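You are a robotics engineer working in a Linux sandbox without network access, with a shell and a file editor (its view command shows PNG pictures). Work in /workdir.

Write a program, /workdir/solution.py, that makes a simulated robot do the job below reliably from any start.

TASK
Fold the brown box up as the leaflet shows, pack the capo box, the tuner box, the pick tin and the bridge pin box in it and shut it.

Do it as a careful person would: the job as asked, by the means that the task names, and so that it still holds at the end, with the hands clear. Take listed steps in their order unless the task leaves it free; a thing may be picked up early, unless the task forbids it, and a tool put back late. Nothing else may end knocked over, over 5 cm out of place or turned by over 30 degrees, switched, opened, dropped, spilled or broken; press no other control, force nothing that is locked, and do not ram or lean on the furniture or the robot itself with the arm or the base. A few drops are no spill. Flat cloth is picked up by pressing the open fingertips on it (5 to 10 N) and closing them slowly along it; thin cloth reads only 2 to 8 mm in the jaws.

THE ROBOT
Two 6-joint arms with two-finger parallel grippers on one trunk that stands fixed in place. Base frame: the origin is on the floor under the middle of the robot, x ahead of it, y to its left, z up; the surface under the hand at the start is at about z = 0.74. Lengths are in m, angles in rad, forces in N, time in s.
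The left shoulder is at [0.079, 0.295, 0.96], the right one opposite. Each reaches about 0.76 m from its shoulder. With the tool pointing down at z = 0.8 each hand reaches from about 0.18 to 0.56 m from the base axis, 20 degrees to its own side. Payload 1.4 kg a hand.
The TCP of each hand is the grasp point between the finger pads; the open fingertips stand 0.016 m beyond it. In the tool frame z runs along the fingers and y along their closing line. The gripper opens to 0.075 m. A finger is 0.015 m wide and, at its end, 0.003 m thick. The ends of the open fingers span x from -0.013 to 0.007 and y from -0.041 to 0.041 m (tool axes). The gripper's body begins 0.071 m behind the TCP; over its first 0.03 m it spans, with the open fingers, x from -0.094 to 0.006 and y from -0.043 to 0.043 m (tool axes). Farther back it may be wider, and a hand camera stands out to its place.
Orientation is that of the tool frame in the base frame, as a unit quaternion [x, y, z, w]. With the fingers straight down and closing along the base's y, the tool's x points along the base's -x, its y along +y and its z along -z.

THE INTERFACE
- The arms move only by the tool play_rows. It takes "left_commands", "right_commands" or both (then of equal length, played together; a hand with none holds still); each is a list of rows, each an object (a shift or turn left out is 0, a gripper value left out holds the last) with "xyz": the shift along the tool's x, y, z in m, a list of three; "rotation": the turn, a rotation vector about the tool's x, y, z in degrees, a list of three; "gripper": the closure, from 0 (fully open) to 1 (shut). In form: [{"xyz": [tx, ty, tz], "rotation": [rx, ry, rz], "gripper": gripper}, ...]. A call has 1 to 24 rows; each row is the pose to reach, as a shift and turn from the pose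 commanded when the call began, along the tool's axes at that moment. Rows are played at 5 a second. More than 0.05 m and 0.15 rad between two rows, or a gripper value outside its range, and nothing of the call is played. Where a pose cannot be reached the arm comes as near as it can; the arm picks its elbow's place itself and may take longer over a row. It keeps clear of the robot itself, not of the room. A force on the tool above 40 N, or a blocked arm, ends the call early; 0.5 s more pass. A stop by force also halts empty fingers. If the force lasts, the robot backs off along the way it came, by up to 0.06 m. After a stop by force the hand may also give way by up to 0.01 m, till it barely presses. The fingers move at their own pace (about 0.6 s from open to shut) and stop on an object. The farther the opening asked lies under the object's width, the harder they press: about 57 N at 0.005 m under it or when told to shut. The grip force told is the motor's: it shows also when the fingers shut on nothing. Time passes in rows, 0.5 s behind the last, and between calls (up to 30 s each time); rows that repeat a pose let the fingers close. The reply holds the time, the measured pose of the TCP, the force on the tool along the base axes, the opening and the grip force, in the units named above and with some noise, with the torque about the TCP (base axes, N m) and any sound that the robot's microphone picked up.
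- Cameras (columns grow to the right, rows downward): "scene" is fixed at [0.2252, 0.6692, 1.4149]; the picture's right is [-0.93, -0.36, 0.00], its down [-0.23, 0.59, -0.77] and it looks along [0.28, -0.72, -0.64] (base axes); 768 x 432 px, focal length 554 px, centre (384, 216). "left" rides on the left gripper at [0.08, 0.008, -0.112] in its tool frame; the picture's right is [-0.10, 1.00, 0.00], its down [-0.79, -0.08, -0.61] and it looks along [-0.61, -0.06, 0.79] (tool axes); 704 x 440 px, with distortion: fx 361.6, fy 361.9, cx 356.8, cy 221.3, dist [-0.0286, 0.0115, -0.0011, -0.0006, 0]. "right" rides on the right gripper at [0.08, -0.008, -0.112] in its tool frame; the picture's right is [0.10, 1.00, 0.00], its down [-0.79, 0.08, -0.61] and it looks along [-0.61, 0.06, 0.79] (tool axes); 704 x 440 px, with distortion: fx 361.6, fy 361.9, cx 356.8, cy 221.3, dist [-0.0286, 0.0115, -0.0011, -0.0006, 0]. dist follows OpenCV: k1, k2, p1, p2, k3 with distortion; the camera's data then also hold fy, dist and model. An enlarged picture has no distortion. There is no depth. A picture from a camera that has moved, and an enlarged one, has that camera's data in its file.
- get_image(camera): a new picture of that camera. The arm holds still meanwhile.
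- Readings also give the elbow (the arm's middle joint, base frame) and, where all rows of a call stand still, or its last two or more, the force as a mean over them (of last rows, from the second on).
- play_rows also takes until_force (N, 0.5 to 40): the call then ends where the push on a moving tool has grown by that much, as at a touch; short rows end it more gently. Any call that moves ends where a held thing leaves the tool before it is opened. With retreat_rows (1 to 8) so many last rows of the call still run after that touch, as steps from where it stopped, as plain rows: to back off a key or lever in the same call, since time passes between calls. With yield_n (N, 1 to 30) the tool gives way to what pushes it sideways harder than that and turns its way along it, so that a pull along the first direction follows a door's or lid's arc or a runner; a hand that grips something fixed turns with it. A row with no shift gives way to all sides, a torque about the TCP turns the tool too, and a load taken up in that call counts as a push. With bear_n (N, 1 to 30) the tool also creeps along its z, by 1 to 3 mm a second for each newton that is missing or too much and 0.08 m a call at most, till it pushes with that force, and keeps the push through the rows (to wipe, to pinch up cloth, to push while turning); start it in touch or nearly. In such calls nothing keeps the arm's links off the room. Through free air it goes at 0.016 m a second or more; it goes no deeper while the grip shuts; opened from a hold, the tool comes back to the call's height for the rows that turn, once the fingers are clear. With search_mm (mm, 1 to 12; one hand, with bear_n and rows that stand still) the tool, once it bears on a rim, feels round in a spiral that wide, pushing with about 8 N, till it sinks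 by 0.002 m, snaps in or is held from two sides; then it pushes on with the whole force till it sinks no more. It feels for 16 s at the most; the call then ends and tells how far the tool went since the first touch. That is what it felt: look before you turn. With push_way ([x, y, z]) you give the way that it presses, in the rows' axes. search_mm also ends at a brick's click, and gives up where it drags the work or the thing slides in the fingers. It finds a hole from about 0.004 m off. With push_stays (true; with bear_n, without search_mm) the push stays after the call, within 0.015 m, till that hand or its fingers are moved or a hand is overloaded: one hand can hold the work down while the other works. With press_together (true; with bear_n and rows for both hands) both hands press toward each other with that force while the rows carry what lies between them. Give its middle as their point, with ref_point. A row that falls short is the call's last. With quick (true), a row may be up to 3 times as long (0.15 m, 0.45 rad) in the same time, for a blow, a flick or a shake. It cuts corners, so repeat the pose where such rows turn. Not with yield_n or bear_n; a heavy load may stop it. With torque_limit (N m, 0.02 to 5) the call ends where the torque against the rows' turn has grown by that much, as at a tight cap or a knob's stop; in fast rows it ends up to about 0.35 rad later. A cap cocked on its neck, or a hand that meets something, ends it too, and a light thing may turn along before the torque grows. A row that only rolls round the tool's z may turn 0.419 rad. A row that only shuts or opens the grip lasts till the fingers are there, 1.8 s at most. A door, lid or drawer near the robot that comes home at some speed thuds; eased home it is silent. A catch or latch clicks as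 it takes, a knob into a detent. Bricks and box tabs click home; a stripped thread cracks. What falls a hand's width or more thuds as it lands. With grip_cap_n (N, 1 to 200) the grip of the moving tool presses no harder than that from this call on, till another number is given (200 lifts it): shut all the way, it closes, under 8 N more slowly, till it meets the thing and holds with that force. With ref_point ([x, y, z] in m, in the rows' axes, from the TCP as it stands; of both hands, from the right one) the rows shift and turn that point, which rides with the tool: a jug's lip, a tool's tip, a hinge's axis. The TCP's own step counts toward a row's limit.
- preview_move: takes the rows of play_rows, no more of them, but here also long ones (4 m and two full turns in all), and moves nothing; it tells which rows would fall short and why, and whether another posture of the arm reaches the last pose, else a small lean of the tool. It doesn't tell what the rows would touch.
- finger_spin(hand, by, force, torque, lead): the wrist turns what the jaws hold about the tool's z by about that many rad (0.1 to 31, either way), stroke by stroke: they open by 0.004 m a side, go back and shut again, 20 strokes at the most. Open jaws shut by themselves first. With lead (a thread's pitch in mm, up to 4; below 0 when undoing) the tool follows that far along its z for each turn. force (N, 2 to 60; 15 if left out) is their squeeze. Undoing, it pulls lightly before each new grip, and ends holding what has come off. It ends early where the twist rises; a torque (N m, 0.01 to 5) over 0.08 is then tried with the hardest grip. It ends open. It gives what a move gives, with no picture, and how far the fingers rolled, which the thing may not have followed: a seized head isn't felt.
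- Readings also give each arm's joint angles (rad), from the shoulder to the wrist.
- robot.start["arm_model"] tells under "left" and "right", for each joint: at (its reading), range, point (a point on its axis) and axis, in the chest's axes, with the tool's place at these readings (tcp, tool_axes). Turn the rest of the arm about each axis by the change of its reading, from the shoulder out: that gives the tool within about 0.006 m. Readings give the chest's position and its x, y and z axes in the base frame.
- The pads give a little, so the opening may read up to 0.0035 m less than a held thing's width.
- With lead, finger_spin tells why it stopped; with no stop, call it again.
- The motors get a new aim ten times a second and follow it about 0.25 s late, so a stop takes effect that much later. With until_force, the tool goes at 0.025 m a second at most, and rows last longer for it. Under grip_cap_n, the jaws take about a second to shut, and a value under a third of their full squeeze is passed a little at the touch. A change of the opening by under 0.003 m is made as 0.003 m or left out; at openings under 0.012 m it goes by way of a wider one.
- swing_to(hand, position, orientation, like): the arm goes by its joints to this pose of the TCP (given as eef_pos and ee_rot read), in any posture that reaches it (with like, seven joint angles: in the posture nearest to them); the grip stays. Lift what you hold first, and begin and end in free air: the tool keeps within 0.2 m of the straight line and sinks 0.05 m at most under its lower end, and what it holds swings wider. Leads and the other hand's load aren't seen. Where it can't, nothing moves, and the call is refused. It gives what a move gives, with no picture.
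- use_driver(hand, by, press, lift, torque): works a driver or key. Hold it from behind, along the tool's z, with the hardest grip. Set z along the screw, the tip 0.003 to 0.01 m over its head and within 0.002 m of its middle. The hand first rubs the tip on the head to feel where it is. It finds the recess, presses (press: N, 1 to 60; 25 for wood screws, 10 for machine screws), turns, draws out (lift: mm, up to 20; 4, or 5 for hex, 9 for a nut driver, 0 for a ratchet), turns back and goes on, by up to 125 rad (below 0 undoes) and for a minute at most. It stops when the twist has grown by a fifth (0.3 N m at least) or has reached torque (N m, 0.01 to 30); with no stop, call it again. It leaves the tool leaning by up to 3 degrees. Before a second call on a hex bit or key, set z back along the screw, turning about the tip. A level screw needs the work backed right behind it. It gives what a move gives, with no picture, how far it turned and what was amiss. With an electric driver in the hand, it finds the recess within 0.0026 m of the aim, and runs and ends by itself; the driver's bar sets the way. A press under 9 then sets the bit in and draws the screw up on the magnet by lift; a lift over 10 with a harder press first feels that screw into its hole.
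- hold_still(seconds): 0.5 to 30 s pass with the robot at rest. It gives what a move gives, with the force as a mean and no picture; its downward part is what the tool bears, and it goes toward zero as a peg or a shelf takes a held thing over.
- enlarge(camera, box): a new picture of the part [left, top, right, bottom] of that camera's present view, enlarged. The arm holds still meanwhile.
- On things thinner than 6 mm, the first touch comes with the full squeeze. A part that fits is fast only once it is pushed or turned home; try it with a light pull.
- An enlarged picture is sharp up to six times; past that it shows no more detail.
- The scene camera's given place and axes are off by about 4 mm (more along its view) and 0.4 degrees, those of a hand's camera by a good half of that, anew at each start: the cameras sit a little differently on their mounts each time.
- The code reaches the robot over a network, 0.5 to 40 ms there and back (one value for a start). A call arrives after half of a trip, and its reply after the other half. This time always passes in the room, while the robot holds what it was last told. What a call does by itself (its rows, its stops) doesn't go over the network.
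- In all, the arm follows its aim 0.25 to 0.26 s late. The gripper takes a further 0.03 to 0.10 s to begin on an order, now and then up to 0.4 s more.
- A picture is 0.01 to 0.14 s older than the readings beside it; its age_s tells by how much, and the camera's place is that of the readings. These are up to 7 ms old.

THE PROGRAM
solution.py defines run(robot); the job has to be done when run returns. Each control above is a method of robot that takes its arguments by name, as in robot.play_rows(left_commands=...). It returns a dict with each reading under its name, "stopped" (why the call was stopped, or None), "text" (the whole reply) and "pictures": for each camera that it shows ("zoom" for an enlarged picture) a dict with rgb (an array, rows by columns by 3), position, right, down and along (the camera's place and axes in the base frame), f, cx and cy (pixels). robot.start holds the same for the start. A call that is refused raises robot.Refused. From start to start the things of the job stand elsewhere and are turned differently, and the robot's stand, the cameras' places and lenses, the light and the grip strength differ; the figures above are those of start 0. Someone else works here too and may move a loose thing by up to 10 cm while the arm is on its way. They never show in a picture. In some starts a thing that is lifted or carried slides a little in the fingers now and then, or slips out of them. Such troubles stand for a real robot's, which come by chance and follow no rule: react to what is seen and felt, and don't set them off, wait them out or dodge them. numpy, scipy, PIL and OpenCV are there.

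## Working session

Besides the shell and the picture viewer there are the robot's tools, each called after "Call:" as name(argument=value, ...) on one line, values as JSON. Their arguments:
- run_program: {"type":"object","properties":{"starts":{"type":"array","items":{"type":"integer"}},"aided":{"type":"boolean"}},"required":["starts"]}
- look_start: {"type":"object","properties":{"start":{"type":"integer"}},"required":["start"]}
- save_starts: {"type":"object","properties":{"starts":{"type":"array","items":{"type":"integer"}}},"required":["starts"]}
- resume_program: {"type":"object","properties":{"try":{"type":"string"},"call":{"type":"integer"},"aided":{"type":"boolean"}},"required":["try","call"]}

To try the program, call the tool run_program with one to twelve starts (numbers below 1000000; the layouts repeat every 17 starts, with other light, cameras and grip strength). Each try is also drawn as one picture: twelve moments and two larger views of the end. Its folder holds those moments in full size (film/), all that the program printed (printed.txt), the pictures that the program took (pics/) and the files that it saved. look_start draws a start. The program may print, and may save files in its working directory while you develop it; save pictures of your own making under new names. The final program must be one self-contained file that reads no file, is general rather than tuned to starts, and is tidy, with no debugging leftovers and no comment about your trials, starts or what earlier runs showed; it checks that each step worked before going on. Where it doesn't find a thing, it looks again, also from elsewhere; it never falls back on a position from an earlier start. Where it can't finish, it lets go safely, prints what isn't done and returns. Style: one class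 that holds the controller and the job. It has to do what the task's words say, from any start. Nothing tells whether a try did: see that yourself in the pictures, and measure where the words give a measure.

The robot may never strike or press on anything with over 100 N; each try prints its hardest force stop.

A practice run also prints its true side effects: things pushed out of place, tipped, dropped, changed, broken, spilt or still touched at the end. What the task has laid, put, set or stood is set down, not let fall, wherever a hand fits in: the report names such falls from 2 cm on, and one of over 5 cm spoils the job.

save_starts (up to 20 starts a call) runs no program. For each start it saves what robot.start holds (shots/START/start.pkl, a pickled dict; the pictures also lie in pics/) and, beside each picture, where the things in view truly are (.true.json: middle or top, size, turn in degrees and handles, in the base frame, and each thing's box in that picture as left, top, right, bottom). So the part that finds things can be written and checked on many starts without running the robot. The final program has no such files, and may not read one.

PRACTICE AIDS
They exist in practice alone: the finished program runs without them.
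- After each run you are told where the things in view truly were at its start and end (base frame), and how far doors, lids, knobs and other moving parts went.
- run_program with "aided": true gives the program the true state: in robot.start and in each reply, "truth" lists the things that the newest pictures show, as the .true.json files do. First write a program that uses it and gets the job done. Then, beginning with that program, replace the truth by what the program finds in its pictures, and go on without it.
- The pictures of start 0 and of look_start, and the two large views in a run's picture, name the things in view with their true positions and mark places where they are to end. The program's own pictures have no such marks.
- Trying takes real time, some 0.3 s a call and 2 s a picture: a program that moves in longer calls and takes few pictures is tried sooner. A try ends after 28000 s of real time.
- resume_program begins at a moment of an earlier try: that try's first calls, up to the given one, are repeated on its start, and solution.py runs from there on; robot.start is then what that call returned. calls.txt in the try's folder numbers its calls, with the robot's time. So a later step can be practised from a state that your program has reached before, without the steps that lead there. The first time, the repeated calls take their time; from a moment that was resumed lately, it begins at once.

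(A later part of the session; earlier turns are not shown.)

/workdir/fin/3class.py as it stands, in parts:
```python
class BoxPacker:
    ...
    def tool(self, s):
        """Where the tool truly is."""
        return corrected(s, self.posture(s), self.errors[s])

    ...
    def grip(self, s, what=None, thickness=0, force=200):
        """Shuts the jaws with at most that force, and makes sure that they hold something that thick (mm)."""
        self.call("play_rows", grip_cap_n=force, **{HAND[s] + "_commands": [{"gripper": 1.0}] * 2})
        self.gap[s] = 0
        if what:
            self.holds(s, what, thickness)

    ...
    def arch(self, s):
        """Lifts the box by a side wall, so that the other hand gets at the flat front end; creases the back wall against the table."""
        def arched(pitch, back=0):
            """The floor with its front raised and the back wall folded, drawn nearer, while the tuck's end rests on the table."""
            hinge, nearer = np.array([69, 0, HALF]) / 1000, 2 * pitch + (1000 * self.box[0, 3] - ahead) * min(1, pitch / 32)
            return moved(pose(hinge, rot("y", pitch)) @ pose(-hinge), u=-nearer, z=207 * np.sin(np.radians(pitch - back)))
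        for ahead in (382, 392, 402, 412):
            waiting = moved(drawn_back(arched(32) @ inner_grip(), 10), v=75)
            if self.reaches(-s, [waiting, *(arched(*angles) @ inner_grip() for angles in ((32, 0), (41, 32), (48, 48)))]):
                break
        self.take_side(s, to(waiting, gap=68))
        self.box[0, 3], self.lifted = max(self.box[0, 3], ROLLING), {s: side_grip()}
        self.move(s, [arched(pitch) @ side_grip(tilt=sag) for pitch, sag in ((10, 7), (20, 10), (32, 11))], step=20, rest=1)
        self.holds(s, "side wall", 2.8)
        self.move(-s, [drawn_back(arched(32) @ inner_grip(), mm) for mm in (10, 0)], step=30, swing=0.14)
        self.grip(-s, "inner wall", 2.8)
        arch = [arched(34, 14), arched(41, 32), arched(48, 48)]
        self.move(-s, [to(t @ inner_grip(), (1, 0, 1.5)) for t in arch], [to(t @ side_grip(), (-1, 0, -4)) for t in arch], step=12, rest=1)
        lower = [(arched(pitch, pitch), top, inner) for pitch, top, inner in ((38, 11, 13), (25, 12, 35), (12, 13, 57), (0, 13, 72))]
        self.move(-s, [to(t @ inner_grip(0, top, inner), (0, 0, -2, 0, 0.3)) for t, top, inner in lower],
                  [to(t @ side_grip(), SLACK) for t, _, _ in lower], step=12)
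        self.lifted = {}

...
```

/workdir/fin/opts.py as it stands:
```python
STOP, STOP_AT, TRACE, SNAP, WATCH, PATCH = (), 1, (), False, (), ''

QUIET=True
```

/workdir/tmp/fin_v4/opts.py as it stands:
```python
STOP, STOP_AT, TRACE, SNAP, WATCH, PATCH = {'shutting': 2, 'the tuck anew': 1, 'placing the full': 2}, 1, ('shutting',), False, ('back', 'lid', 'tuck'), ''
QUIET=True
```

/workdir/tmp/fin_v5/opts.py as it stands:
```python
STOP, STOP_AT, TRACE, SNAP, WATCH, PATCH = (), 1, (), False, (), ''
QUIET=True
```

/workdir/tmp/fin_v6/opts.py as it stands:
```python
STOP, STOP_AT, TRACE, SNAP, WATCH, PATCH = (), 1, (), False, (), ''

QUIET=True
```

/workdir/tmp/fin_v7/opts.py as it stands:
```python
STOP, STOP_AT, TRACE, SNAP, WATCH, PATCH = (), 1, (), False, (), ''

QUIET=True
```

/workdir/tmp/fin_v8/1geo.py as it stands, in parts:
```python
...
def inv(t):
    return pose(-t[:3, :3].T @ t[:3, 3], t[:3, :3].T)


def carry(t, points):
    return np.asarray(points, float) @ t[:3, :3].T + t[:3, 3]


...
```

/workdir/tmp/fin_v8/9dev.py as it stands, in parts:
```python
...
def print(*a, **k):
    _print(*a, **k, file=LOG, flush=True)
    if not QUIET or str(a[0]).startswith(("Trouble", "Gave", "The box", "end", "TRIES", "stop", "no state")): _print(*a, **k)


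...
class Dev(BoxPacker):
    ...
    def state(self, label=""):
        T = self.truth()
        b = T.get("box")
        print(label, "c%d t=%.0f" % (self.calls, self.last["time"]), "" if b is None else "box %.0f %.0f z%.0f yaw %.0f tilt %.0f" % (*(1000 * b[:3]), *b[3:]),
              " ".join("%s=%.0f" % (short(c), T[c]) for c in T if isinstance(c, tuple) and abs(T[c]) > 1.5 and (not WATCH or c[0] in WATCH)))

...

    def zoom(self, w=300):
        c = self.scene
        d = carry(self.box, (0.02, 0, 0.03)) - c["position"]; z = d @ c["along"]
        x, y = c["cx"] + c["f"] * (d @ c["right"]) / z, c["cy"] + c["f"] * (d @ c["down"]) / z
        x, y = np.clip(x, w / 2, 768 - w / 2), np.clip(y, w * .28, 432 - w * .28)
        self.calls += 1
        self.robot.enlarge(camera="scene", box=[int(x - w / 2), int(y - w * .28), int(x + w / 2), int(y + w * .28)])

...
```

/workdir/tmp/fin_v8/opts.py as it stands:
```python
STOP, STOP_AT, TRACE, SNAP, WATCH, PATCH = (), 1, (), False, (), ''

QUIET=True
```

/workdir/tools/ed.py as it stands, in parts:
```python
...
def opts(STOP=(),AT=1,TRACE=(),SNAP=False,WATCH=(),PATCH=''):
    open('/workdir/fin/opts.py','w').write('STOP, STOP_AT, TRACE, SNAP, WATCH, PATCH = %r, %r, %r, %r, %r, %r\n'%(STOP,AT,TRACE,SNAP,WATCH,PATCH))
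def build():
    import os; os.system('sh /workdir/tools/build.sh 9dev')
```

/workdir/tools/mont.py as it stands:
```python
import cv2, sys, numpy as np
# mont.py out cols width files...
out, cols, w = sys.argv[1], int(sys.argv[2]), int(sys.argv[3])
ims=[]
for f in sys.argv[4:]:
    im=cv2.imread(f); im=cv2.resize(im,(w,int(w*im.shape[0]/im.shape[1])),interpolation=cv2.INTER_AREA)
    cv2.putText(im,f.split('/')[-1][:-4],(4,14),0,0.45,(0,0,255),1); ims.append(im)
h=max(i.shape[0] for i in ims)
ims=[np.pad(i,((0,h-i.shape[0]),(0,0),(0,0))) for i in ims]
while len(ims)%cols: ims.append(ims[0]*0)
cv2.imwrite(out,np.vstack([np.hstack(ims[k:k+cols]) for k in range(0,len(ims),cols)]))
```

View /workdir/runs/150_start113/film.png

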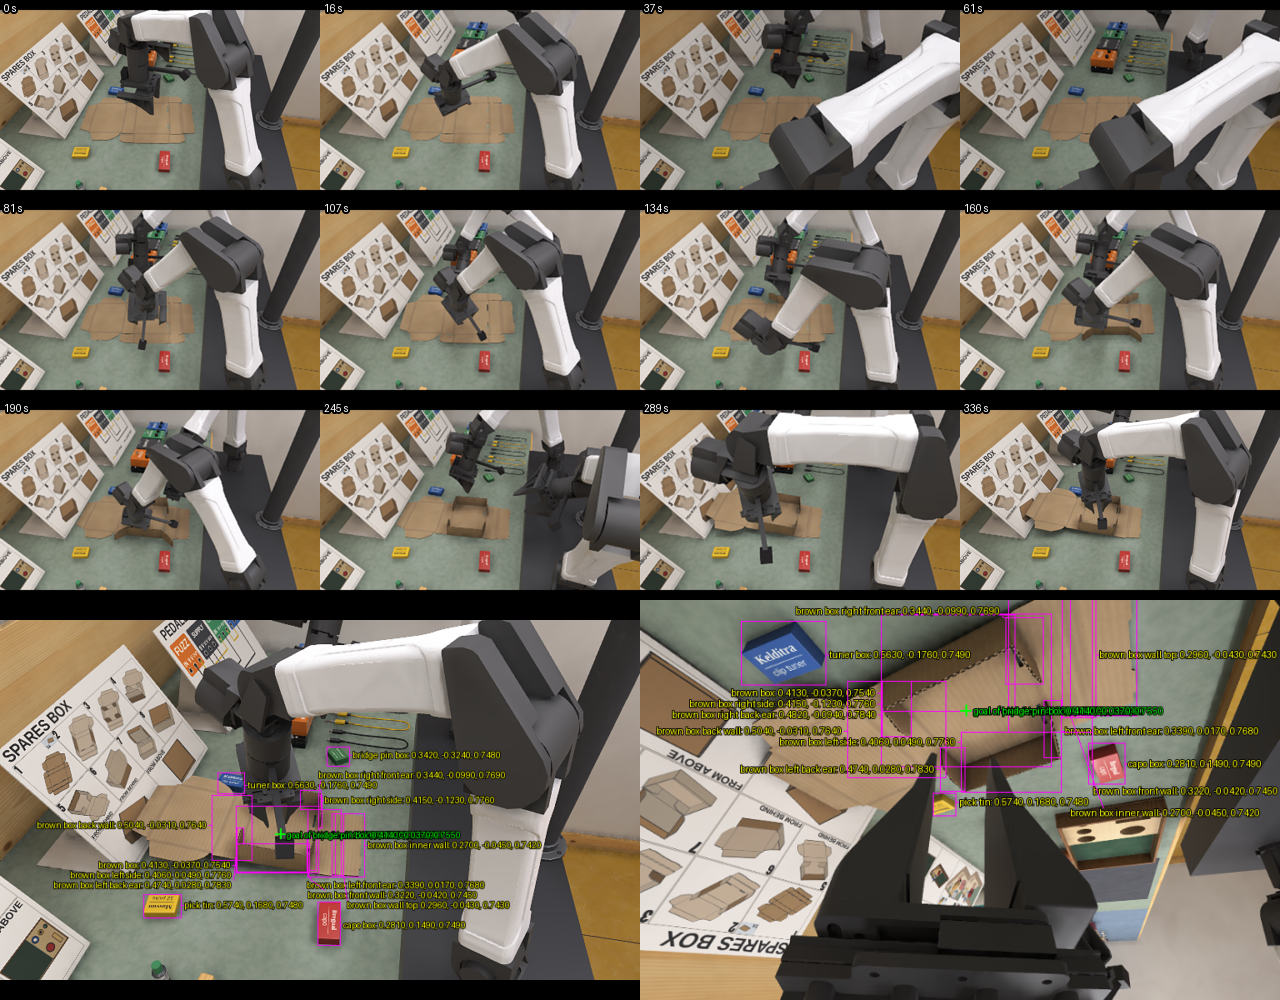

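```bash
cd /workdir; cat > tmp/o.py <<'E'
import sys; sys.path.insert(0,'/workdir/tools'); from ed import *
opts(STOP=['the front wall'],TRACE=('creasing',),SNAP=True)
open('/workdir/fin/opts.py','a').write('\nQUIET=False\n'); build()
E
python3 tmp/o.py; sed -n 120,140p runs/150_start113/calls.txt | cut -c1-150
```

```text
120 234.5 s play_rows
121 237.4 s play_rows
122 240.5 s play_rows
123 240.5 s get_image
124 240.6 s get_image
125 241.8 s preview_move
126 244.9 s play_rows
127 246.0 s play_rows
128 247.2 s play_rows
129 249.7 s play_rows
130 251.0 s play_rows
131 252.3 s play_rows
132 253.3 s play_rows
133 256.4 s play_rows
134 259.5 s play_rows
135 263.4 s play_rows
136 266.1 s play_rows
137 268.6 s play_rows
138 269.4 s swing_to
139 270.1 s swing_to
140 271.8 s play_rows
```

Call:
resume_program(try="150_start113", call=121, aided=true)

```text
start 113: the program ran to its end; ended at 421 s after 145 calls; force stops 0; side effects: none; picture: runs/151_start113/film.png
truly, at the start (base frame, m): brown box middle [0.366, -0.052, 0.741], turned -80.0 degrees; capo box middle [0.281, 0.149, 0.749], turned 98.0 degrees; brown box inside top [0.367, -0.051, 0.743], turned -80.0 degrees; tuner box middle [0.563, -0.176, 0.749], turned 177.0 degrees; pick tin middle [0.574, 0.168, 0.748], turned 11.0 degrees; bridge pin box middle [0.342, -0.324, 0.748], turned 126.0 degrees; brown box left side middle [0.347, 0.056, 0.741], turned to 0.0 degrees (shut 90.0, open 0.0); brown box right front ear middle [0.292, -0.175, 0.741], turned to -0.0 degrees (shut 90.0, open 0.0); brown box right side middle [0.385, -0.159, 0.741], turned to 0.0 degrees (shut 90.0, open 0.0); brown box left front ear middle [0.254, 0.039, 0.741], turned to -0.0 degrees (shut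 90.0, open 0.0); brown box left back ear middle [0.437, 0.071, 0.741], turned to 0.0 degrees (shut 90.0, open 0.0); brown box front wall middle [0.275, -0.067, 0.741], turned to -0.0 degrees (shut 90.0, open 0.0); brown box wall top middle [0.25, -0.072, 0.741], turned to -0.0 degrees (shut 90.0, open 0.0); brown box right back ear middle [0.474, -0.143, 0.741], turned to 0.0 degrees (shut 90.0, open 0.0); power plug middle [0.36, -0.391, 0.746], turned -90.0 degrees; brown box inner wall middle [0.225, -0.076, 0.741], turned to 0.0 degrees (shut 90.0, open 0.0)
truly, at the end (base frame, m): brown box middle [0.405, -0.04, 0.741], turned -90.0 degrees; capo box middle [0.281, 0.149, 0.749], turned 98.0 degrees; brown box inside top [0.406, -0.04, 0.743], turned -90.0 degrees; tuner box middle [0.595, -0.186, 0.749], turned 143.0 degrees; pick tin middle [0.574, 0.168, 0.748], turned 11.0 degrees; bridge pin box middle [0.342, -0.324, 0.748], turned 126.0 degrees; brown box left side middle [0.404, 0.047, 0.764], turned to 88.3 degrees (shut 90.0, open 0.0); brown box right side middle [0.405, -0.127, 0.764], turned to 88.5 degrees (shut 90.0, open 0.0); brown box left front ear middle [0.336, 0.018, 0.765], turned to 84.5 degrees (shut 90.0, open 0.0); brown box right front ear middle [0.335, -0.099, 0.765], turned to 82.1 degrees (shut 90.0, open 0.0); brown box left back ear middle [0.472, 0.022, 0.765], turned to 85.8 degrees (shut 90.0, open 0.0); brown box right back ear middle [0.473, -0.102, 0.765], turned to 83.8 degrees (shut 90.0, open 0.0); brown box inner wall middle [0.29, -0.04, 0.789], turned to 58.6 degrees (shut 90.0, open 0.0); brown box wall top middle [0.293, -0.04, 0.765], turned to 1.3 degrees (shut 90.0, open 0.0); brown box front wall middle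 [0.316, -0.04, 0.752], turned to 28.7 degrees (shut 90.0, open 0.0); fret brush middle [0.442, 0.317, 0.76], turned -6.0 degrees
truly, parts that move: brown box left side turns from 90 (shut) to 0 (open) degrees: 0 at the start, 0 to 160.6 on the way, 88.3 at the end; brown box right front ear turns from 90 (shut) to 0 (open) degrees: -0 at the start, -75.7 to 156.9 on the way, 82.1 at the end; brown box right side turns from 90 (shut) to 0 (open) degrees: 0 at the start, 0 to 160.1 on the way, 88.5 at the end; brown box left front ear turns from 90 (shut) to 0 (open) degrees: -0 at the start, -77.6 to 164.9 on the way, 84.5 at the end; brown box left back ear turns from 90 (shut) to 0 (open) degrees: 0 at the start, -77.6 to 168.3 on the way, 85.8 at the end; brown box front wall turns from 90 (shut) to 0 (open) degrees: -0 at the start, -3 to 69.1 on the way, 28.7 at the end; brown box wall top turns from 90 (shut) to 0 (open) degrees: -0 at the start, -1 to 7.9 on the way, 1.3 at the end; brown box right back ear turns from 90 (shut) to 0 (open) degrees: 0 at the start, -75.7 to 164.6 on the way, 83.8 at the end
 -3. -2.] gap 67.8 | r tip [19. 88. 87.] err [ 2. -0.  3.] gap 40.4
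  take_side:1073 c243 t=389 box 399 -40 z744 yaw 1 tilt 2 Rside=87 Rbear=79 Rfear=80 back=2 Lbear=86 Lfear=84 lid=2
         l tip [-195.  122.  226.] err [-1. -2. -1.] gap 67.8 | r tip [34. 89. 21.] err [-6.  2. -2.] gap 40.4
  arch:1088 c246 t=392 box 332 -43 z876 yaw 5 tilt 30 Rside=70 Rbear=79 Rfear=80 Lfear=84 Lbear=86
         l tip [-205.  123.  226.] err [-1. -2. -2.] gap 67.8 | r tip [-28.  91. 144.] err [ 4. -0. -1.] gap 2.0
  arch:1090 c248 t=394 box 332 -43 z876 yaw 5 tilt 30 Rside=70 Rbear=79 Lfear=84 Rfear=80 Lbear=86
         l tip [-197.   50.  219.] err [-0.  4. -4.] gap 67.8 | r tip [-27.  92. 144.] err [ 4.  1. -1.] gap 2.0
  arch:1093 c251 t=398 box 319 -39 z792 yaw 1 tilt 44 Rside=88 Rbear=84 front=5 Lfear=84 back=42 Rfear=80 lid=2
         l tip [-188.   49.  160.] err [3. 3. 2.] gap 2.2 | r tip [-46.  83.  38.] err [ 7. -3. -0.] gap 2.0
  arch:1095 c253 t=402 box 402 -39 z743 yaw 2 tilt 1 Rside=88 Rbear=84 inner=78 Lfear=84 top=8 Rfear=80 back=14 Lside=90
         l tip [-129.   44.   30.] err [-7. -2.  6.] gap 2.2 | r tip [34. 86. 21.] err [-6. -1. -3.] gap 2.0
  crease_ends:1110 c255 t=406 box 401 -41 z742 yaw 2 tilt 0 Rside=89 Lfear=84 Rbear=84 inner=115 top=5 Lside=90 Rfear=80 back=14
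         l tip [-113.   44.   24.] err [-3. -2.  3.] gap 2.2 | r tip [32. 87. 19.] err [-8.  0. -4.] gap 2.0
  crease_ends:1111 c258 t=412 box 405 -40 z742 yaw 0 tilt 0 Rside=89 Rbear=84 inner=51 Lfear=88 top=2 front=69 Lside=88 Rfear=88 back=14
         l tip [-72.  46.  72.] err [ 3. -0.  4.] gap 2.2 | r tip [34. 88. 19.] err [-6.  2. -5.] gap 2.0
  crease_ends:1114 c260 t=415 box 405 -40 z741 yaw 0 tilt 0 Rside=88 Rbear=84 inner=59 Lfear=84 Rfear=82 back=14 front=29 Lside=88
         l tip [-108.   64.   95.] err [ 1. -1. -2.] gap 40.2 | r tip [34. 88. 19.] err [-6.  2. -5.] gap 2.0
  crease_ends:1115 c262 t=418 box 405 -40 z741 yaw 0 tilt 0 Rside=88 Rbear=84 Rfear=82 Lfear=84 inner=59 back=14 Lside=88 front=29 Lbear=86
         l tip [-108.   94.  126.] err [ 1. -1. -1.] gap 40.2 | r tip [22. 87. 85.] err [ 5. -1.  1.] gap 39.6
  look[263] t=421 box 403 -34 1 off -2 6 1 front=27 top=11(1) inner=53(59) back=10 Lside=93(88) Rside=93(88)
stop before the front wall
end c266 t=421 box 405 -40 z741 yaw 0 tilt 0 Lside=88 Rside=88 Lfear=84 Rfear=82 Lbear=86 Rbear=84 inner=59 front=29
TRIES {'creasing the ends': 4} troubles ('creasing the ends', 'creasing the ends', 'creasing the ends')
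```

```bash
cd /workdir; grep -v "^         l tip" runs/151_start113/log.txt | cut -c1-170 | head -60; grep -A1 "arch:" runs/151_start113/log.txt | grep "l tip" | head -8;  ls runs/151_start113/pics/*zoom*.png | head -12 | xargs python3 tools/mont.py tmp/m.png 4 400
```

```text
state 150_start113/state_121_237.40.pkl
  look[121] t=240 box 376 -30 4 off -3 6 1 Lside=97(92) Rside=95(90) Lfear=85 Rfear=82 Lbear=85 Rbear=84
== creasing the ends -1
  travel:792 c127 t=245 box 379 -36 z741 yaw 3 tilt 0 Rside=90 Rbear=84 Rfear=80 Lbear=86 Lfear=84 Lside=92
  take_side:1073 c128 t=246 box 379 -36 z741 yaw 3 tilt 0 Rside=90 Rbear=84 Rfear=80 Lbear=86 Lfear=84 Lside=92
  arch:1088 c131 t=250 box 342 -41 z852 yaw 7 tilt 26 Rside=62 Rbear=84 Rfear=80 Lfear=84 Lbear=86
  arch:1090 c133 t=251 box 341 -41 z853 yaw 7 tilt 27 Rside=63 Rbear=84 Rfear=80 Lfear=84 Lbear=86
Trouble with creasing the ends: the inner wall is not in the left hand
  let_go:836 c136 t=253 box 341 -41 z853 yaw 7 tilt 27 Rside=63 Rbear=84 Rfear=80 Lfear=84 Lbear=86
  let_go:850 c138 t=257 box 341 -41 z853 yaw 7 tilt 27 Rside=63 Rbear=84 Rfear=80 Lbear=86 Lfear=84
  travel:792 c140 t=260 box 341 -41 z853 yaw 7 tilt 27 Rside=63 Rbear=84 Rfear=80 Lside=92 Lfear=84 Lbear=86
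  let_go:844 c141 t=264 box 413 -36 z752 yaw 3 tilt 9 Rside=89 Rbear=84 Rfear=80 Lbear=86 front=9 Lside=91
  let_go:850 c143 t=266 box 412 -36 z754 yaw 3 tilt 6 Rside=89 Rbear=84 Rfear=80 Lside=91 Lbear=86 front=2 Lfear=84
  travel:792 c145 t=269 box 412 -36 z754 yaw 3 tilt 6 Lside=91 Rside=89 Rfear=80 Lfear=84 Lbear=86 Rbear=84 front=2
  look[147] t=275 box 410 -29 4 off -2 7 1 front=-5(2) inner=5(1) back=18(2) Lside=89(91) Rside=86(89)
== creasing the ends -1
  travel:792 c156 t=280 box 412 -36 z754 yaw 3 tilt 6 Rside=89 Rbear=84 Rfear=80 front=2 Lbear=86 Lfear=84 Lside=91
  take_side:1073 c157 t=281 box 412 -36 z754 yaw 3 tilt 6 Rside=89 Rbear=84 Rfear=80 front=2 Lbear=86 Lfear=84
  arch:1088 c160 t=285 box 343 -45 z872 yaw 9 tilt 30 Rside=62 Rbear=84 Rfear=80 Lfear=84 Lbear=86
  arch:1090 c162 t=286 box 342 -45 z872 yaw 10 tilt 30 Rside=62 Rbear=84 Lfear=84 Rfear=80 Lbear=86
Trouble with creasing the ends: the inner wall is not in the left hand
  let_go:836 c165 t=289 box 342 -45 z872 yaw 10 tilt 30 Rside=62 Rbear=84 Lfear=84 Rfear=80 Lbear=86
  let_go:850 c167 t=292 box 342 -45 z872 yaw 10 tilt 30 Rside=62 Rbear=84 Rfear=80 Lbear=86 Lfear=84
  travel:792 c169 t=295 box 342 -45 z872 yaw 10 tilt 30 Rside=62 Rbear=84 Rfear=80 Lside=91 Lbear=86 Lfear=84
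  let_go:844 c170 t=299 box 411 -37 z753 yaw 3 tilt 5 Rside=88 Rbear=84 back=2 Rfear=80 Lbear=86 lid=2 Lside=91
  let_go:850 c172 t=301 box 411 -37 z753 yaw 3 tilt 5 Rside=88 Rbear=84 Rfear=80 back=2 front=2 Lside=91 Lbear=86 Lfear=84
  travel:792 c174 t=304 box 411 -37 z753 yaw 3 tilt 5 Rside=88 Lside=91 Rfear=80 Lfear=84 Lbear=86 Rbear=84 front=2 back=2
Trouble with looking at the box: the box is not to be seen
Trouble with looking at the box: the box is not to be seen
  look[208] t=352 box 408 -31 4 off -3 6 1 front=-3(2) top=-3(0) inner=6(1) back=18(2) Lside=88(91) Rside=85(88)
== creasing the ends -1
  travel:792 c217 t=357 box 411 -37 z753 yaw 3 tilt 5 Rside=88 Rbear=84 Rfear=80 back=2 front=2 Lbear=86 Lfear=84 Lside=91
  take_side:1073 c218 t=358 box 411 -37 z753 yaw 3 tilt 5 Rside=88 Rbear=84 Rfear=80 back=2 front=2 Lbear=86 Lfear=84 lid=2
  arch:1088 c221 t=361 box 345 -46 z874 yaw 9 tilt 30 Rside=62 Rbear=84 Rfear=80 Lfear=84 Lbear=86
  arch:1090 c223 t=363 box 351 -53 z871 yaw 9 tilt 30 Rside=62 Rbear=84 Rfear=80 Lfear=84 Lbear=86
Trouble with creasing the ends: the inner wall is not in the left hand
  let_go:836 c226 t=365 box 356 -59 z869 yaw 9 tilt 29 Rside=64 Rbear=84 Rfear=80 Lfear=84 Lbear=86
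  let_go:850 c228 t=368 box 357 -59 z869 yaw 9 tilt 29 Rside=64 Rbear=84 Rfear=80 Lbear=86 Lfear=84
  travel:792 c230 t=371 box 357 -59 z869 yaw 9 tilt 29 Rside=64 Rbear=84 Rfear=80 Lside=91 Lfear=84 Lbear=86
  let_go:844 c231 t=375 box 409 -38 z751 yaw 3 tilt 4 Rside=87 Rbear=84 back=2 Rfear=80 Lbear=86 lid=2 Lside=91
  let_go:850 c233 t=377 box 399 -40 z744 yaw 1 tilt 2 Rside=87 Rbear=79 Rfear=80 back=2 Lbear=86 Lside=91 lid=2 Lfear=84
  travel:792 c235 t=380 box 399 -40 z744 yaw 1 tilt 2 Rside=87 Lside=91 Rfear=80 Lfear=84 Rbear=79 Lbear=86
  look[237] t=383 box 394 -34 2 off -5 6 1 front=-5(1) top=6(1) back=7 Lside=96(91) Rside=91(87)
== creasing the ends -1
  travel:792 c242 t=388 box 399 -40 z744 yaw 1 tilt 2 Rside=87 Rbear=79 Rfear=80 back=2 Lbear=86 Lfear=84 Lside=91
  take_side:1073 c243 t=389 box 399 -40 z744 yaw 1 tilt 2 Rside=87 Rbear=79 Rfear=80 back=2 Lbear=86 Lfear=84 lid=2
  arch:1088 c246 t=392 box 332 -43 z876 yaw 5 tilt 30 Rside=70 Rbear=79 Rfear=80 Lfear=84 Lbear=86
  arch:1090 c248 t=394 box 332 -43 z876 yaw 5 tilt 30 Rside=70 Rbear=79 Lfear=84 Rfear=80 Lbear=86
  arch:1093 c251 t=398 box 319 -39 z792 yaw 1 tilt 44 Rside=88 Rbear=84 front=5 Lfear=84 back=42 Rfear=80 lid=2
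  arch:1095 c253 t=402 box 402 -39 z743 yaw 2 tilt 1 Rside=88 Rbear=84 inner=78 Lfear=84 top=8 Rfear=80 back=14 Lside=90
  crease_ends:1110 c255 t=406 box 401 -41 z742 yaw 2 tilt 0 Rside=89 Lfear=84 Rbear=84 inner=115 top=5 Lside=90 Rfear=80 back=14
  crease_ends:1111 c258 t=412 box 405 -40 z742 yaw 0 tilt 0 Rside=89 Rbear=84 inner=51 Lfear=88 top=2 front=69 Lside=88 Rfear=88 back=14
  crease_ends:1114 c260 t=415 box 405 -40 z741 yaw 0 tilt 0 Rside=88 Rbear=84 inner=59 Lfear=84 Rfear=82 back=14 front=29 Lside=88
  crease_ends:1115 c262 t=418 box 405 -40 z741 yaw 0 tilt 0 Rside=88 Rbear=84 Rfear=82 Lfear=84 inner=59 back=14 Lside=88 front=29 Lbear=86
  look[263] t=421 box 403 -34 1 off -2 6 1 front=27 top=11(1) inner=53(59) back=10 Lside=93(88) Rside=93(88)
stop before the front wall
end c266 t=421 box 405 -40 z741 yaw 0 tilt 0 Lside=88 Rside=88 Lfear=84 Rfear=82 Lbear=86 Rbear=84 inner=59 front=29
TRIES {'creasing the ends': 4} troubles ('creasing the ends', 'creasing the ends', 'creasing the ends')
         l tip [-194.  127.  227.] err [ 0. -0. -0.] gap 68.0 | r tip [-17.  90. 143.] err [ 4. -1. -1.] gap 2.0
         l tip [-185.   51.  216.] err [ 2.  5. -6.] gap 68.0 | r tip [-18.  90. 144.] err [ 3. -1. -1.] gap 2.0
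         l tip [-202.  124.  228.] err [-2. -0.  0.] gap 68.0 | r tip [-23.  90. 145.] err [ 4. -1. -0.] gap 2.0
         l tip [-193.   49.  220.] err [-1.  3. -3.] gap 68.0 | r tip [-24.  91. 145.] err [ 2. -0.  0.] gap 2.0
         l tip [-201.  125.  225.] err [-3.  0. -3.] gap 68.0 | r tip [-20.  91. 145.] err [5. 0. 1.] gap 2.0
         l tip [-194.   56.  217.] err [-4. 10. -6.] gap 68.0 | r tip [-13.  98. 145.] err [11.  7.  0.] gap 2.0
         l tip [-205.  123.  226.] err [-1. -2. -2.] gap 67.8 | r tip [-28.  91. 144.] err [ 4. -0. -1.] gap 2.0
         l tip [-197.   50.  219.] err [-0.  4. -4.] gap 67.8 | r tip [-27.  92. 144.] err [ 4.  1. -1.] gap 2.0
```

View /workdir/tmp/m.png

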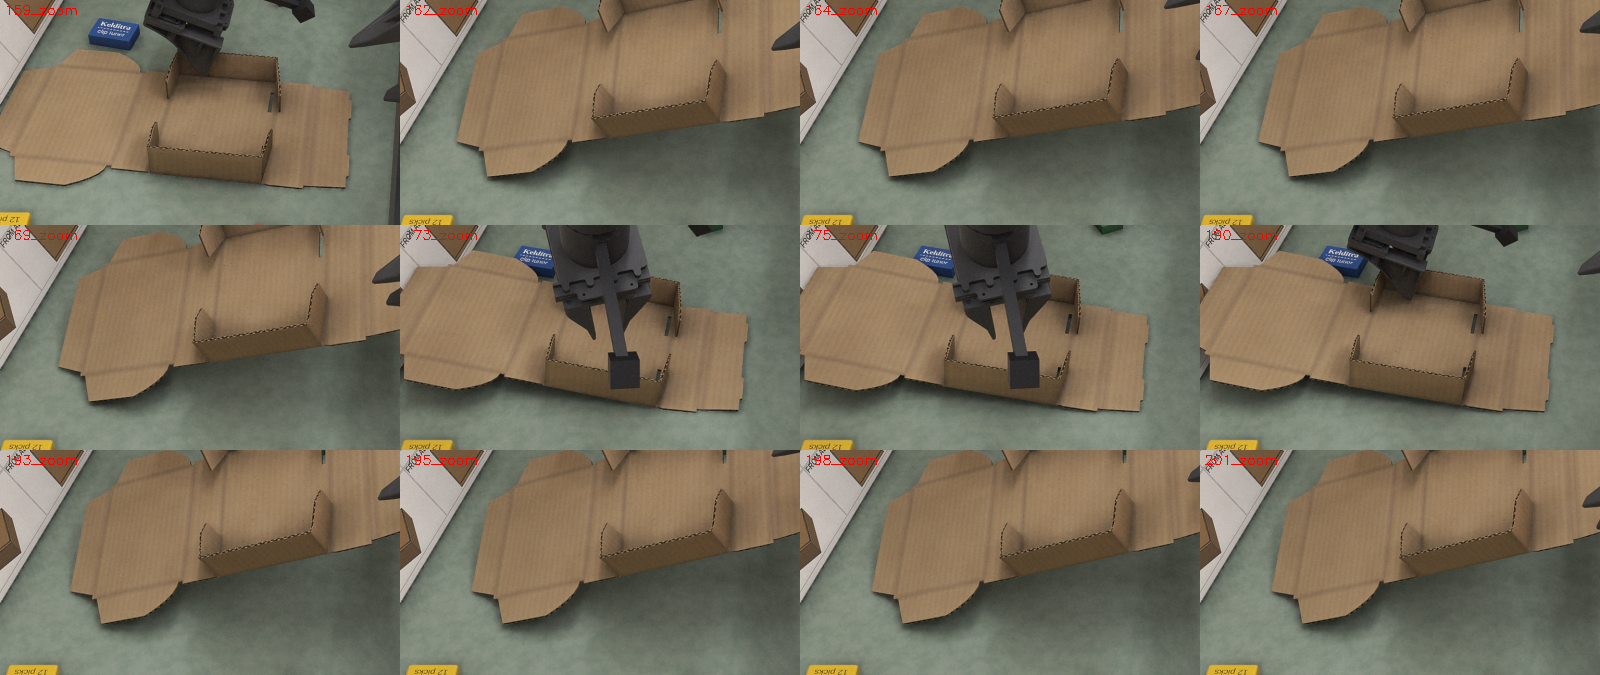

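```bash
cd /workdir; cat > tmp/o.py <<'E'
import sys; sys.path.insert(0,'/workdir/tools'); from ed import *
D.sub('''    def zoom(self''','''    def grip(self, s, what=None, *a, **k):
        if what == "inner wall":
            for t in self.last.get("truth") or []:
                if t["name"] == "brown box inner wall":
                    self.state("   arch: inner wall in the jaws %s" % (1000 * carry(inv(self.tool(s)), t["centre"]) * (1, s, 1)).round(0))
        super().grip(s, what, *a, **k)

    def zoom(self''')
D.sub('"stop", "no state")','"stop", "no state", "   arch")')
C.sub('((10, 7), (20, 10), (32, 11))','((10, 10), (20, 17), (32, 21))')
opts(STOP=['the front wall'])
open('/workdir/fin/opts.py','a').write('\nQUIET=True\n'); build()
E
python3 tmp/o.py; grep -B1 "== creasing" runs/150_start11[0147]/log.txt | grep look | cut -c1-70
```

```text
runs/150_start110/log.txt-  look[132] t=264 box 379 41 2 off -1 5 1 Ls
runs/150_start111/log.txt-  look[117] t=241 box 404 -22 5 off -5 -3 -0
runs/150_start114/log.txt-  look[120] t=243 box 387 -43 -5 off -5 9 1 
runs/150_start117/log.txt-  look[121] t=241 box 386 -45 4 off -5 -3 -1
```

Call:
resume_program(try="150_start113", call=121, aided=true)

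```text
start 113: the program ran to its end; ended at 278 s after 21 calls; force stops 0; side effects: none; picture: runs/152_start113/film.png
truly, at the start (base frame, m): brown box middle [0.366, -0.052, 0.741], turned -80.0 degrees; capo box middle [0.281, 0.149, 0.749], turned 98.0 degrees; brown box inside top [0.367, -0.051, 0.743], turned -80.0 degrees; tuner box middle [0.563, -0.176, 0.749], turned 177.0 degrees; pick tin middle [0.574, 0.168, 0.748], turned 11.0 degrees; bridge pin box middle [0.342, -0.324, 0.748], turned 126.0 degrees; brown box left side middle [0.347, 0.056, 0.741], turned to 0.0 degrees (shut 90.0, open 0.0); brown box right front ear middle [0.292, -0.175, 0.741], turned to -0.0 degrees (shut 90.0, open 0.0); brown box right side middle [0.385, -0.159, 0.741], turned to 0.0 degrees (shut 90.0, open 0.0); brown box left front ear middle [0.254, 0.039, 0.741], turned to -0.0 degrees (shut 90.0, open 0.0); brown box left back ear middle [0.437, 0.071, 0.741], turned to 0.0 degrees (shut 90.0, open 0.0); brown box front wall middle [0.275, -0.067, 0.741], turned to -0.0 degrees (shut 90.0, open 0.0); brown box wall top middle [0.25, -0.072, 0.741], turned to -0.0 degrees (shut 90.0, open 0.0); brown box right back ear middle [0.474, -0.143, 0.741], turned to 0.0 degrees (shut 90.0, open 0.0); power plug middle [0.36, -0.391, 0.746], turned -90.0 degrees; brown box inner wall middle [0.225, -0.076, 0.741], turned to 0.0 degrees (shut 90.0, open 0.0)
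truly, at the end (base frame, m): brown box middle [0.408, -0.034, 0.741], turned -87.0 degrees; capo box middle [0.281, 0.149, 0.749], turned 98.0 degrees; brown box inside top [0.41, -0.033, 0.743], turned -87.0 degrees; tuner box middle [0.563, -0.176, 0.749], turned 177.0 degrees; pick tin middle [0.574, 0.168, 0.748], turned 11.0 degrees; bridge pin box middle [0.342, -0.324, 0.748], turned 126.0 degrees; brown box left side middle [0.404, 0.053, 0.764], turned to 88.5 degrees (shut 90.0, open 0.0); brown box right side middle [0.413, -0.121, 0.764], turned to 88.2 degrees (shut 90.0, open 0.0); brown box right front ear middle [0.342, -0.096, 0.765], turned to 82.7 degrees (shut 90.0, open 0.0); brown box left front ear middle [0.337, 0.021, 0.765], turned to 84.5 degrees (shut 90.0, open 0.0); brown box inner wall middle [0.297, -0.039, 0.792], turned to 58.2 degrees (shut 90.0, open 0.0); brown box left back ear middle [0.473, 0.032, 0.765], turned to 85.8 degrees (shut 90.0, open 0.0); brown box right back ear middle [0.48, -0.092, 0.765], turned to 83.8 degrees (shut 90.0, open 0.0); brown box wall top middle [0.299, -0.039, 0.768], turned to 1.4 degrees (shut 90.0, open 0.0); brown box front wall middle [0.32, -0.038, 0.754], turned to 32.9 degrees (shut 90.0, open 0.0); fret brush middle [0.442, 0.317, 0.76], turned -6.0 degrees
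truly, parts that move: brown box left side turns from 90 (shut) to 0 (open) degrees: 0 at the start, 0 to 92 on the way, 88.5 at the end; brown box right front ear turns from 90 (shut) to 0 (open) degrees: -0 at the start, -0 to 88.2 on the way, 82.7 at the end; brown box right side turns from 90 (shut) to 0 (open) degrees: 0 at the start, 0 to 89.7 on the way, 88.2 at the end; brown box left front ear turns from 90 (shut) to 0 (open) degrees: -0 at the start, -0 to 88.3 on the way, 84.5 at the end; brown box left back ear turns from 90 (shut) to 0 (open) degrees: 0 at the start, 0 to 86.4 on the way, 85.8 at the end; brown box front wall turns from 90 (shut) to 0 (open) degrees: -0 at the start, -3.9 to 74.1 on the way, 32.9 at the end; brown box wall top turns from 90 (shut) to 0 (open) degrees: -0 at the start, -1.6 to 12.1 on the way, 1.4 at the end; brown box right back ear turns from 90 (shut) to 0 (open) degrees: 0 at the start, 0 to 85.6 on the way, 83.8 at the end
   arch: inner wall in the jaws [-50.  -1.  33.] c131 t=251 box 343 -40 z883 yaw 5 tilt 31 Rside=66 Rbear=84 Lfear=84 Rfear=80 Lside=92
stop before the front wall
end c142 t=278 box 408 -34 z741 yaw 3 tilt 0 Lside=88 Rside=88 Rfear=83 Lfear=84 inner=58 Lbear=86 Rbear=84 front=33
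TRIES {} troubles ()
```

Call:
resume_program(try="150_start110", call=132, aided=true)

```text
start 110: the program ran to its end; ended at 302 s after 20 calls; force stops 0; side effects: none; picture: runs/153_start110/film.png
truly, at the start (base frame, m): brown box middle [0.301, 0.048, 0.741], turned -100.0 degrees; capo box middle [0.296, 0.251, 0.749], turned 150.0 degrees; brown box inside top [0.302, 0.048, 0.743], turned -100.0 degrees; tuner box middle [0.324, -0.208, 0.749], turned -77.0 degrees; pick tin middle [0.354, 0.35, 0.748], turned 167.0 degrees; bridge pin box middle [0.409, -0.165, 0.748], turned 94.0 degrees; brown box left side middle [0.32, 0.156, 0.741], turned to 0.0 degrees (shut 90.0, open 0.0); brown box left back ear middle [0.41, 0.139, 0.741], turned to 0.0 degrees (shut 90.0, open 0.0); brown box left front ear middle [0.227, 0.173, 0.741], turned to -0.0 degrees (shut 90.0, open 0.0); brown box right side middle [0.281, -0.059, 0.741], turned to 0.0 degrees (shut 90.0, open 0.0); fret brush middle [0.442, 0.417, 0.76], turned -6.0 degrees; brown box left lid wing middle [0.497, 0.113, 0.741], turned to 0.0 degrees (shut 90.0, open 0.0); brown box right front ear middle [0.189, -0.042, 0.741], turned to -0.0 degrees (shut 90.0, open 0.0); graphite bottle middle [0.512, 0.397, 0.769], turned -90.0 degrees; brown box right back ear middle [0.371, -0.075, 0.741], turned to 0.0 degrees (shut 90.0, open 0.0); brown box back wall middle [0.391, 0.032, 0.741], turned to -0.0 degrees (shut 90.0, open 0.0)
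truly, at the end (base frame, m): brown box middle [0.405, 0.032, 0.741], turned -89.0 degrees; capo box middle [0.275, 0.316, 0.749], turned 155.0 degrees; brown box inside top [0.406, 0.032, 0.743], turned -89.0 degrees; tuner box middle [0.324, -0.208, 0.749], turned -77.0 degrees; pick tin middle [0.354, 0.35, 0.748], turned 167.0 degrees; bridge pin box middle [0.409, -0.165, 0.748], turned 94.0 degrees; brown box right side middle [0.406, -0.055, 0.764], turned to 87.9 degrees (shut 90.0, open 0.0); brown box left side middle [0.403, 0.119, 0.764], turned to 88.6 degrees (shut 90.0, open 0.0); brown box right front ear middle [0.337, -0.028, 0.765], turned to 83.7 degrees (shut 90.0, open 0.0); brown box left front ear middle [0.335, 0.09, 0.765], turned to 83.3 degrees (shut 90.0, open 0.0); brown box inner wall middle [0.294, 0.03, 0.792], turned to 59.6 degrees (shut 90.0, open 0.0); brown box left back ear middle [0.472, 0.095, 0.765], turned to 84.5 degrees (shut 90.0, open 0.0); brown box right back ear middle [0.473, -0.028, 0.765], turned to 85.9 degrees (shut 90.0, open 0.0); brown box wall top middle [0.295, 0.03, 0.768], turned to 1.4 degrees (shut 90.0, open 0.0); brown box front wall middle [0.317, 0.031, 0.754], turned to 32.8 degrees (shut 90.0, open 0.0); power plug middle [0.36, -0.291, 0.746], turned -90.0 degrees
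truly, parts that move: brown box left side turns from 90 (shut) to 0 (open) degrees: 0 at the start, 0 to 159.4 on the way, 88.6 at the end; brown box left back ear turns from 90 (shut) to 0 (open) degrees: 0 at the start, -72.9 to 166 on the way, 84.5 at the end; brown box left front ear turns from 90 (shut) to 0 (open) degrees: -0 at the start, -73.2 to 161.7 on the way, 83.3 at the end; brown box right side turns from 90 (shut) to 0 (open) degrees: 0 at the start, 0 to 160.1 on the way, 87.9 at the end; brown box left lid wing turns from 90 (shut) to 0 (open) degrees: 0 at the start, 0 to 1.2 on the way, 1.2 at the end; brown box right front ear turns from 90 (shut) to 0 (open) degrees: -0 at the start, -76 to 163.9 on the way, 83.7 at the end; brown box right back ear turns from 90 (shut) to 0 (open) degrees: 0 at the start, -71.8 to 168.2 on the way, 85.9 at the end; brown box back wall turns from 90 (shut) to 0 (open) degrees: -0 at the start, -0.5 to 45.4 on the way, 15.6 at the end
   arch: inner wall in the jaws [-44.  -6.  31.] c141 t=275 box 328 34 z882 yaw -1 tilt 31 Lside=65 Lbear=84 Rfear=84 Lfear=83 Rside=92
stop before the front wall
end c152 t=302 box 405 32 z741 yaw 1 tilt 0 Rside=88 Lside=89 Rfear=84 Lfear=83 inner=60 Lbear=84 Rbear=86 front=33
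TRIES {'drawing the blank out': 2} troubles ()
```

Call:
resume_program(try="150_start111", call=117, aided=true)

```text
start 111: the program ran to its end; ended at 279 s after 20 calls; force stops 0; side effects: none; picture: runs/154_start111/film.png
truly, at the start (base frame, m): brown box middle [0.429, -0.022, 0.741], turned -71.0 degrees; capo box middle [0.341, 0.178, 0.749], turned 91.0 degrees; brown box inside top [0.43, -0.021, 0.743], turned -71.0 degrees; tuner box middle [0.573, -0.189, 0.749], turned -138.0 degrees; pick tin middle [0.458, 0.199, 0.748], turned 88.0 degrees; bridge pin box middle [0.299, -0.22, 0.748], turned -154.0 degrees; brown box right front ear middle [0.375, -0.156, 0.741], turned to -0.0 degrees (shut 90.0, open 0.0); brown box right side middle [0.464, -0.125, 0.741], turned to 0.0 degrees (shut 90.0, open 0.0); brown box wall top middle [0.317, -0.06, 0.741], turned to -0.0 degrees (shut 90.0, open 0.0); brown box inner wall middle [0.293, -0.068, 0.741], turned to 0.0 degrees (shut 90.0, open 0.0); brown box front wall middle [0.342, -0.052, 0.741], turned to -0.0 degrees (shut 90.0, open 0.0); care case middle [0.387, 0.517, 0.756], turned -90.0 degrees; power lead middle [0.352, -0.362, 0.743]; power plug middle [0.46, -0.341, 0.746], turned -90.0 degrees; brown box right back ear middle [0.55, -0.096, 0.741], turned to 0.0 degrees (shut 90.0, open 0.0); power plug middle [0.46, -0.383, 0.746], turned -90.0 degrees
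truly, at the end (base frame, m): brown box middle [0.409, -0.017, 0.741], turned -84.0 degrees; capo box middle [0.341, 0.178, 0.749], turned 91.0 degrees; brown box inside top [0.411, -0.017, 0.743], turned -84.0 degrees; tuner box middle [0.573, -0.189, 0.749], turned -138.0 degrees; pick tin middle [0.458, 0.199, 0.748], turned 88.0 degrees; bridge pin box middle [0.299, -0.22, 0.748], turned -154.0 degrees; brown box left side middle [0.4, 0.07, 0.764], turned to 87.4 degrees (shut 90.0, open 0.0); brown box right side middle [0.417, -0.103, 0.764], turned to 88.4 degrees (shut 90.0, open 0.0); brown box right front ear middle [0.346, -0.082, 0.765], turned to 83.3 degrees (shut 90.0, open 0.0); brown box left front ear middle [0.334, 0.036, 0.765], turned to 83.1 degrees (shut 90.0, open 0.0); brown box left back ear middle [0.47, 0.052, 0.765], turned to 85.3 degrees (shut 90.0, open 0.0); brown box inner wall middle [0.294, -0.028, 0.788], turned to 60.2 degrees (shut 90.0, open 0.0); brown box right back ear middle [0.482, -0.072, 0.765], turned to 86.4 degrees (shut 90.0, open 0.0); brown box wall top middle [0.297, -0.027, 0.764], turned to 1.2 degrees (shut 90.0, open 0.0); brown box front wall middle [0.32, -0.025, 0.752], turned to 27.3 degrees (shut 90.0, open 0.0); brown box left lid wing middle [0.575, 0.099, 0.773], turned to 1.3 degrees (shut 90.0, open 0.0)
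truly, parts that move: brown box right front ear turns from 90 (shut) to 0 (open) degrees: -0 at the start, -75.5 to 162.6 on the way, 83.3 at the end; brown box right side turns from 90 (shut) to 0 (open) degrees: 0 at the start, -0.1 to 160.1 on the way, 88.4 at the end; brown box wall top turns from 90 (shut) to 0 (open) degrees: -0 at the start, -1.4 to 7.2 on the way, 1.2 at the end; brown box inner wall turns from 90 (shut) to 0 (open) degrees: 0 at the start, -1.9 to 118.2 on the way, 60.2 at the end; brown box front wall turns from 90 (shut) to 0 (open) degrees: -0 at the start, -4.2 to 65.3 on the way, 27.3 at the end; brown box right back ear turns from 90 (shut) to 0 (open) degrees: 0 at the start, -75.5 to 169.6 on the way, 86.4 at the end; brown box left side turns from 90 (shut) to 0 (open) degrees: 0 at the start, 0 to 160.4 on the way, 87.4 at the end; brown box left front ear turns from 90 (shut) to 0 (open) degrees: -0 at the start, -76.9 to 162.4 on the way, 83.1 at the end
   arch: inner wall in the jaws [-42.   0.  38.] c126 t=251 box 335 -26 z884 yaw 6 tilt 31 Rside=66 Rbear=87 Lfear=83 Rfear=83 Lbear=85
stop before the front wall
end c137 t=278 box 409 -17 z741 yaw 6 tilt 0 Lside=87 Rside=88 Rfear=83 Lfear=83 Lbear=85 inner=60 Rbear=86 front=27
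TRIES {} troubles ()
```

Call:
resume_program(try="150_start114", call=120, aided=true)

```text
start 114: the program ran to its end; ended at 283 s after 20 calls; force stops 0; side effects: none; picture: runs/155_start114/film.png
truly, at the start (base frame, m): brown box middle [0.356, -0.105, 0.741], turned -104.0 degrees; capo box middle [0.281, 0.127, 0.749], turned 48.0 degrees; brown box inside top [0.357, -0.106, 0.743], turned -104.0 degrees; tuner box middle [0.546, -0.325, 0.749], turned -154.0 degrees; pick tin middle [0.37, 0.141, 0.748], turned 20.0 degrees; bridge pin box middle [0.361, -0.372, 0.748], turned -145.0 degrees; brown box left front ear middle [0.292, 0.024, 0.741], turned to -0.0 degrees (shut 90.0, open 0.0); brown box right side middle [0.328, -0.211, 0.741], turned to 0.0 degrees (shut 90.0, open 0.0); brown box right back ear middle [0.417, -0.234, 0.741], turned to 0.0 degrees (shut 90.0, open 0.0); brown box left side middle [0.383, 0.0, 0.741], turned to 0.0 degrees (shut 90.0, open 0.0); brown box wall top middle [0.242, -0.076, 0.741], turned to -0.0 degrees (shut 90.0, open 0.0); brown box front wall middle [0.267, -0.082, 0.741], turned to -0.0 degrees (shut 90.0, open 0.0); brown box inner wall middle [0.217, -0.07, 0.741], turned to 0.0 degrees (shut 90.0, open 0.0); brown box right front ear middle [0.237, -0.187, 0.741], turned to -0.0 degrees (shut 90.0, open 0.0); brown box right lid wing middle [0.506, -0.246, 0.741], turned to 0.0 degrees (shut 90.0, open 0.0); power plug middle [0.41, -0.441, 0.746], turned -90.0 degrees
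truly, at the end (base frame, m): brown box middle [0.409, -0.05, 0.741], turned -96.0 degrees; capo box middle [0.281, 0.127, 0.749], turned 48.0 degrees; brown box inside top [0.411, -0.05, 0.743], turned -96.0 degrees; tuner box middle [0.546, -0.325, 0.749], turned -154.0 degrees; pick tin middle [0.37, 0.141, 0.748], turned 20.0 degrees; bridge pin box middle [0.361, -0.372, 0.748], turned -145.0 degrees; brown box right side middle [0.4, -0.137, 0.764], turned to 88.4 degrees (shut 90.0, open 0.0); brown box left side middle [0.419, 0.038, 0.764], turned to 85.6 degrees (shut 90.0, open 0.0); brown box left front ear middle [0.347, 0.017, 0.766], turned to 83.1 degrees (shut 90.0, open 0.0); brown box right front ear middle [0.334, -0.101, 0.765], turned to 81.9 degrees (shut 90.0, open 0.0); brown box inner wall middle [0.295, -0.038, 0.789], turned to 59.4 degrees (shut 90.0, open 0.0); brown box right back ear middle [0.47, -0.119, 0.765], turned to 85.7 degrees (shut 90.0, open 0.0); brown box left back ear middle [0.484, 0.005, 0.766], turned to 84.8 degrees (shut 90.0, open 0.0); brown box wall top middle [0.298, -0.038, 0.765], turned to 1.3 degrees (shut 90.0, open 0.0); brown box front wall middle [0.321, -0.04, 0.752], turned to 28.7 degrees (shut 90.0, open 0.0); brown box right lid wing middle [0.574, -0.167, 0.773], turned to 1.4 degrees (shut 90.0, open 0.0)
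truly, parts that move: brown box left front ear turns from 90 (shut) to 0 (open) degrees: -0 at the start, -75.3 to 161.9 on the way, 83.1 at the end; brown box right side turns from 90 (shut) to 0 (open) degrees: 0 at the start, 0 to 160.5 on the way, 88.4 at the end; brown box right back ear turns from 90 (shut) to 0 (open) degrees: 0 at the start, -77.6 to 168.4 on the way, 85.7 at the end; brown box left side turns from 90 (shut) to 0 (open) degrees: 0 at the start, 0 to 160.2 on the way, 85.6 at the end; brown box wall top turns from 90 (shut) to 0 (open) degrees: -0 at the start, -0.9 to 7.7 on the way, 1.3 at the end; brown box front wall turns from 90 (shut) to 0 (open) degrees: -0 at the start, -3.6 to 67.7 on the way, 28.7 at the end; brown box inner wall turns from 90 (shut) to 0 (open) degrees: 0 at the start, -1.4 to 116.7 on the way, 59.4 at the end; brown box right front ear turns from 90 (shut) to 0 (open) degrees: -0 at the start, -77.6 to 159.2 on the way, 81.9 at the end
   arch: inner wall in the jaws [-50.   3.  40.] c129 t=254 box 333 -44 z883 yaw -5 tilt 31 Rside=67 Rbear=86 Lfear=83 Rfear=82 Lside=88
stop before the front wall
end c140 t=282 box 409 -50 z741 yaw -6 tilt 0 Rside=88 Lside=86 Lfear=83 Rfear=82 inner=59 Rbear=86 Lbear=85 front=29
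TRIES {} troubles ()
```

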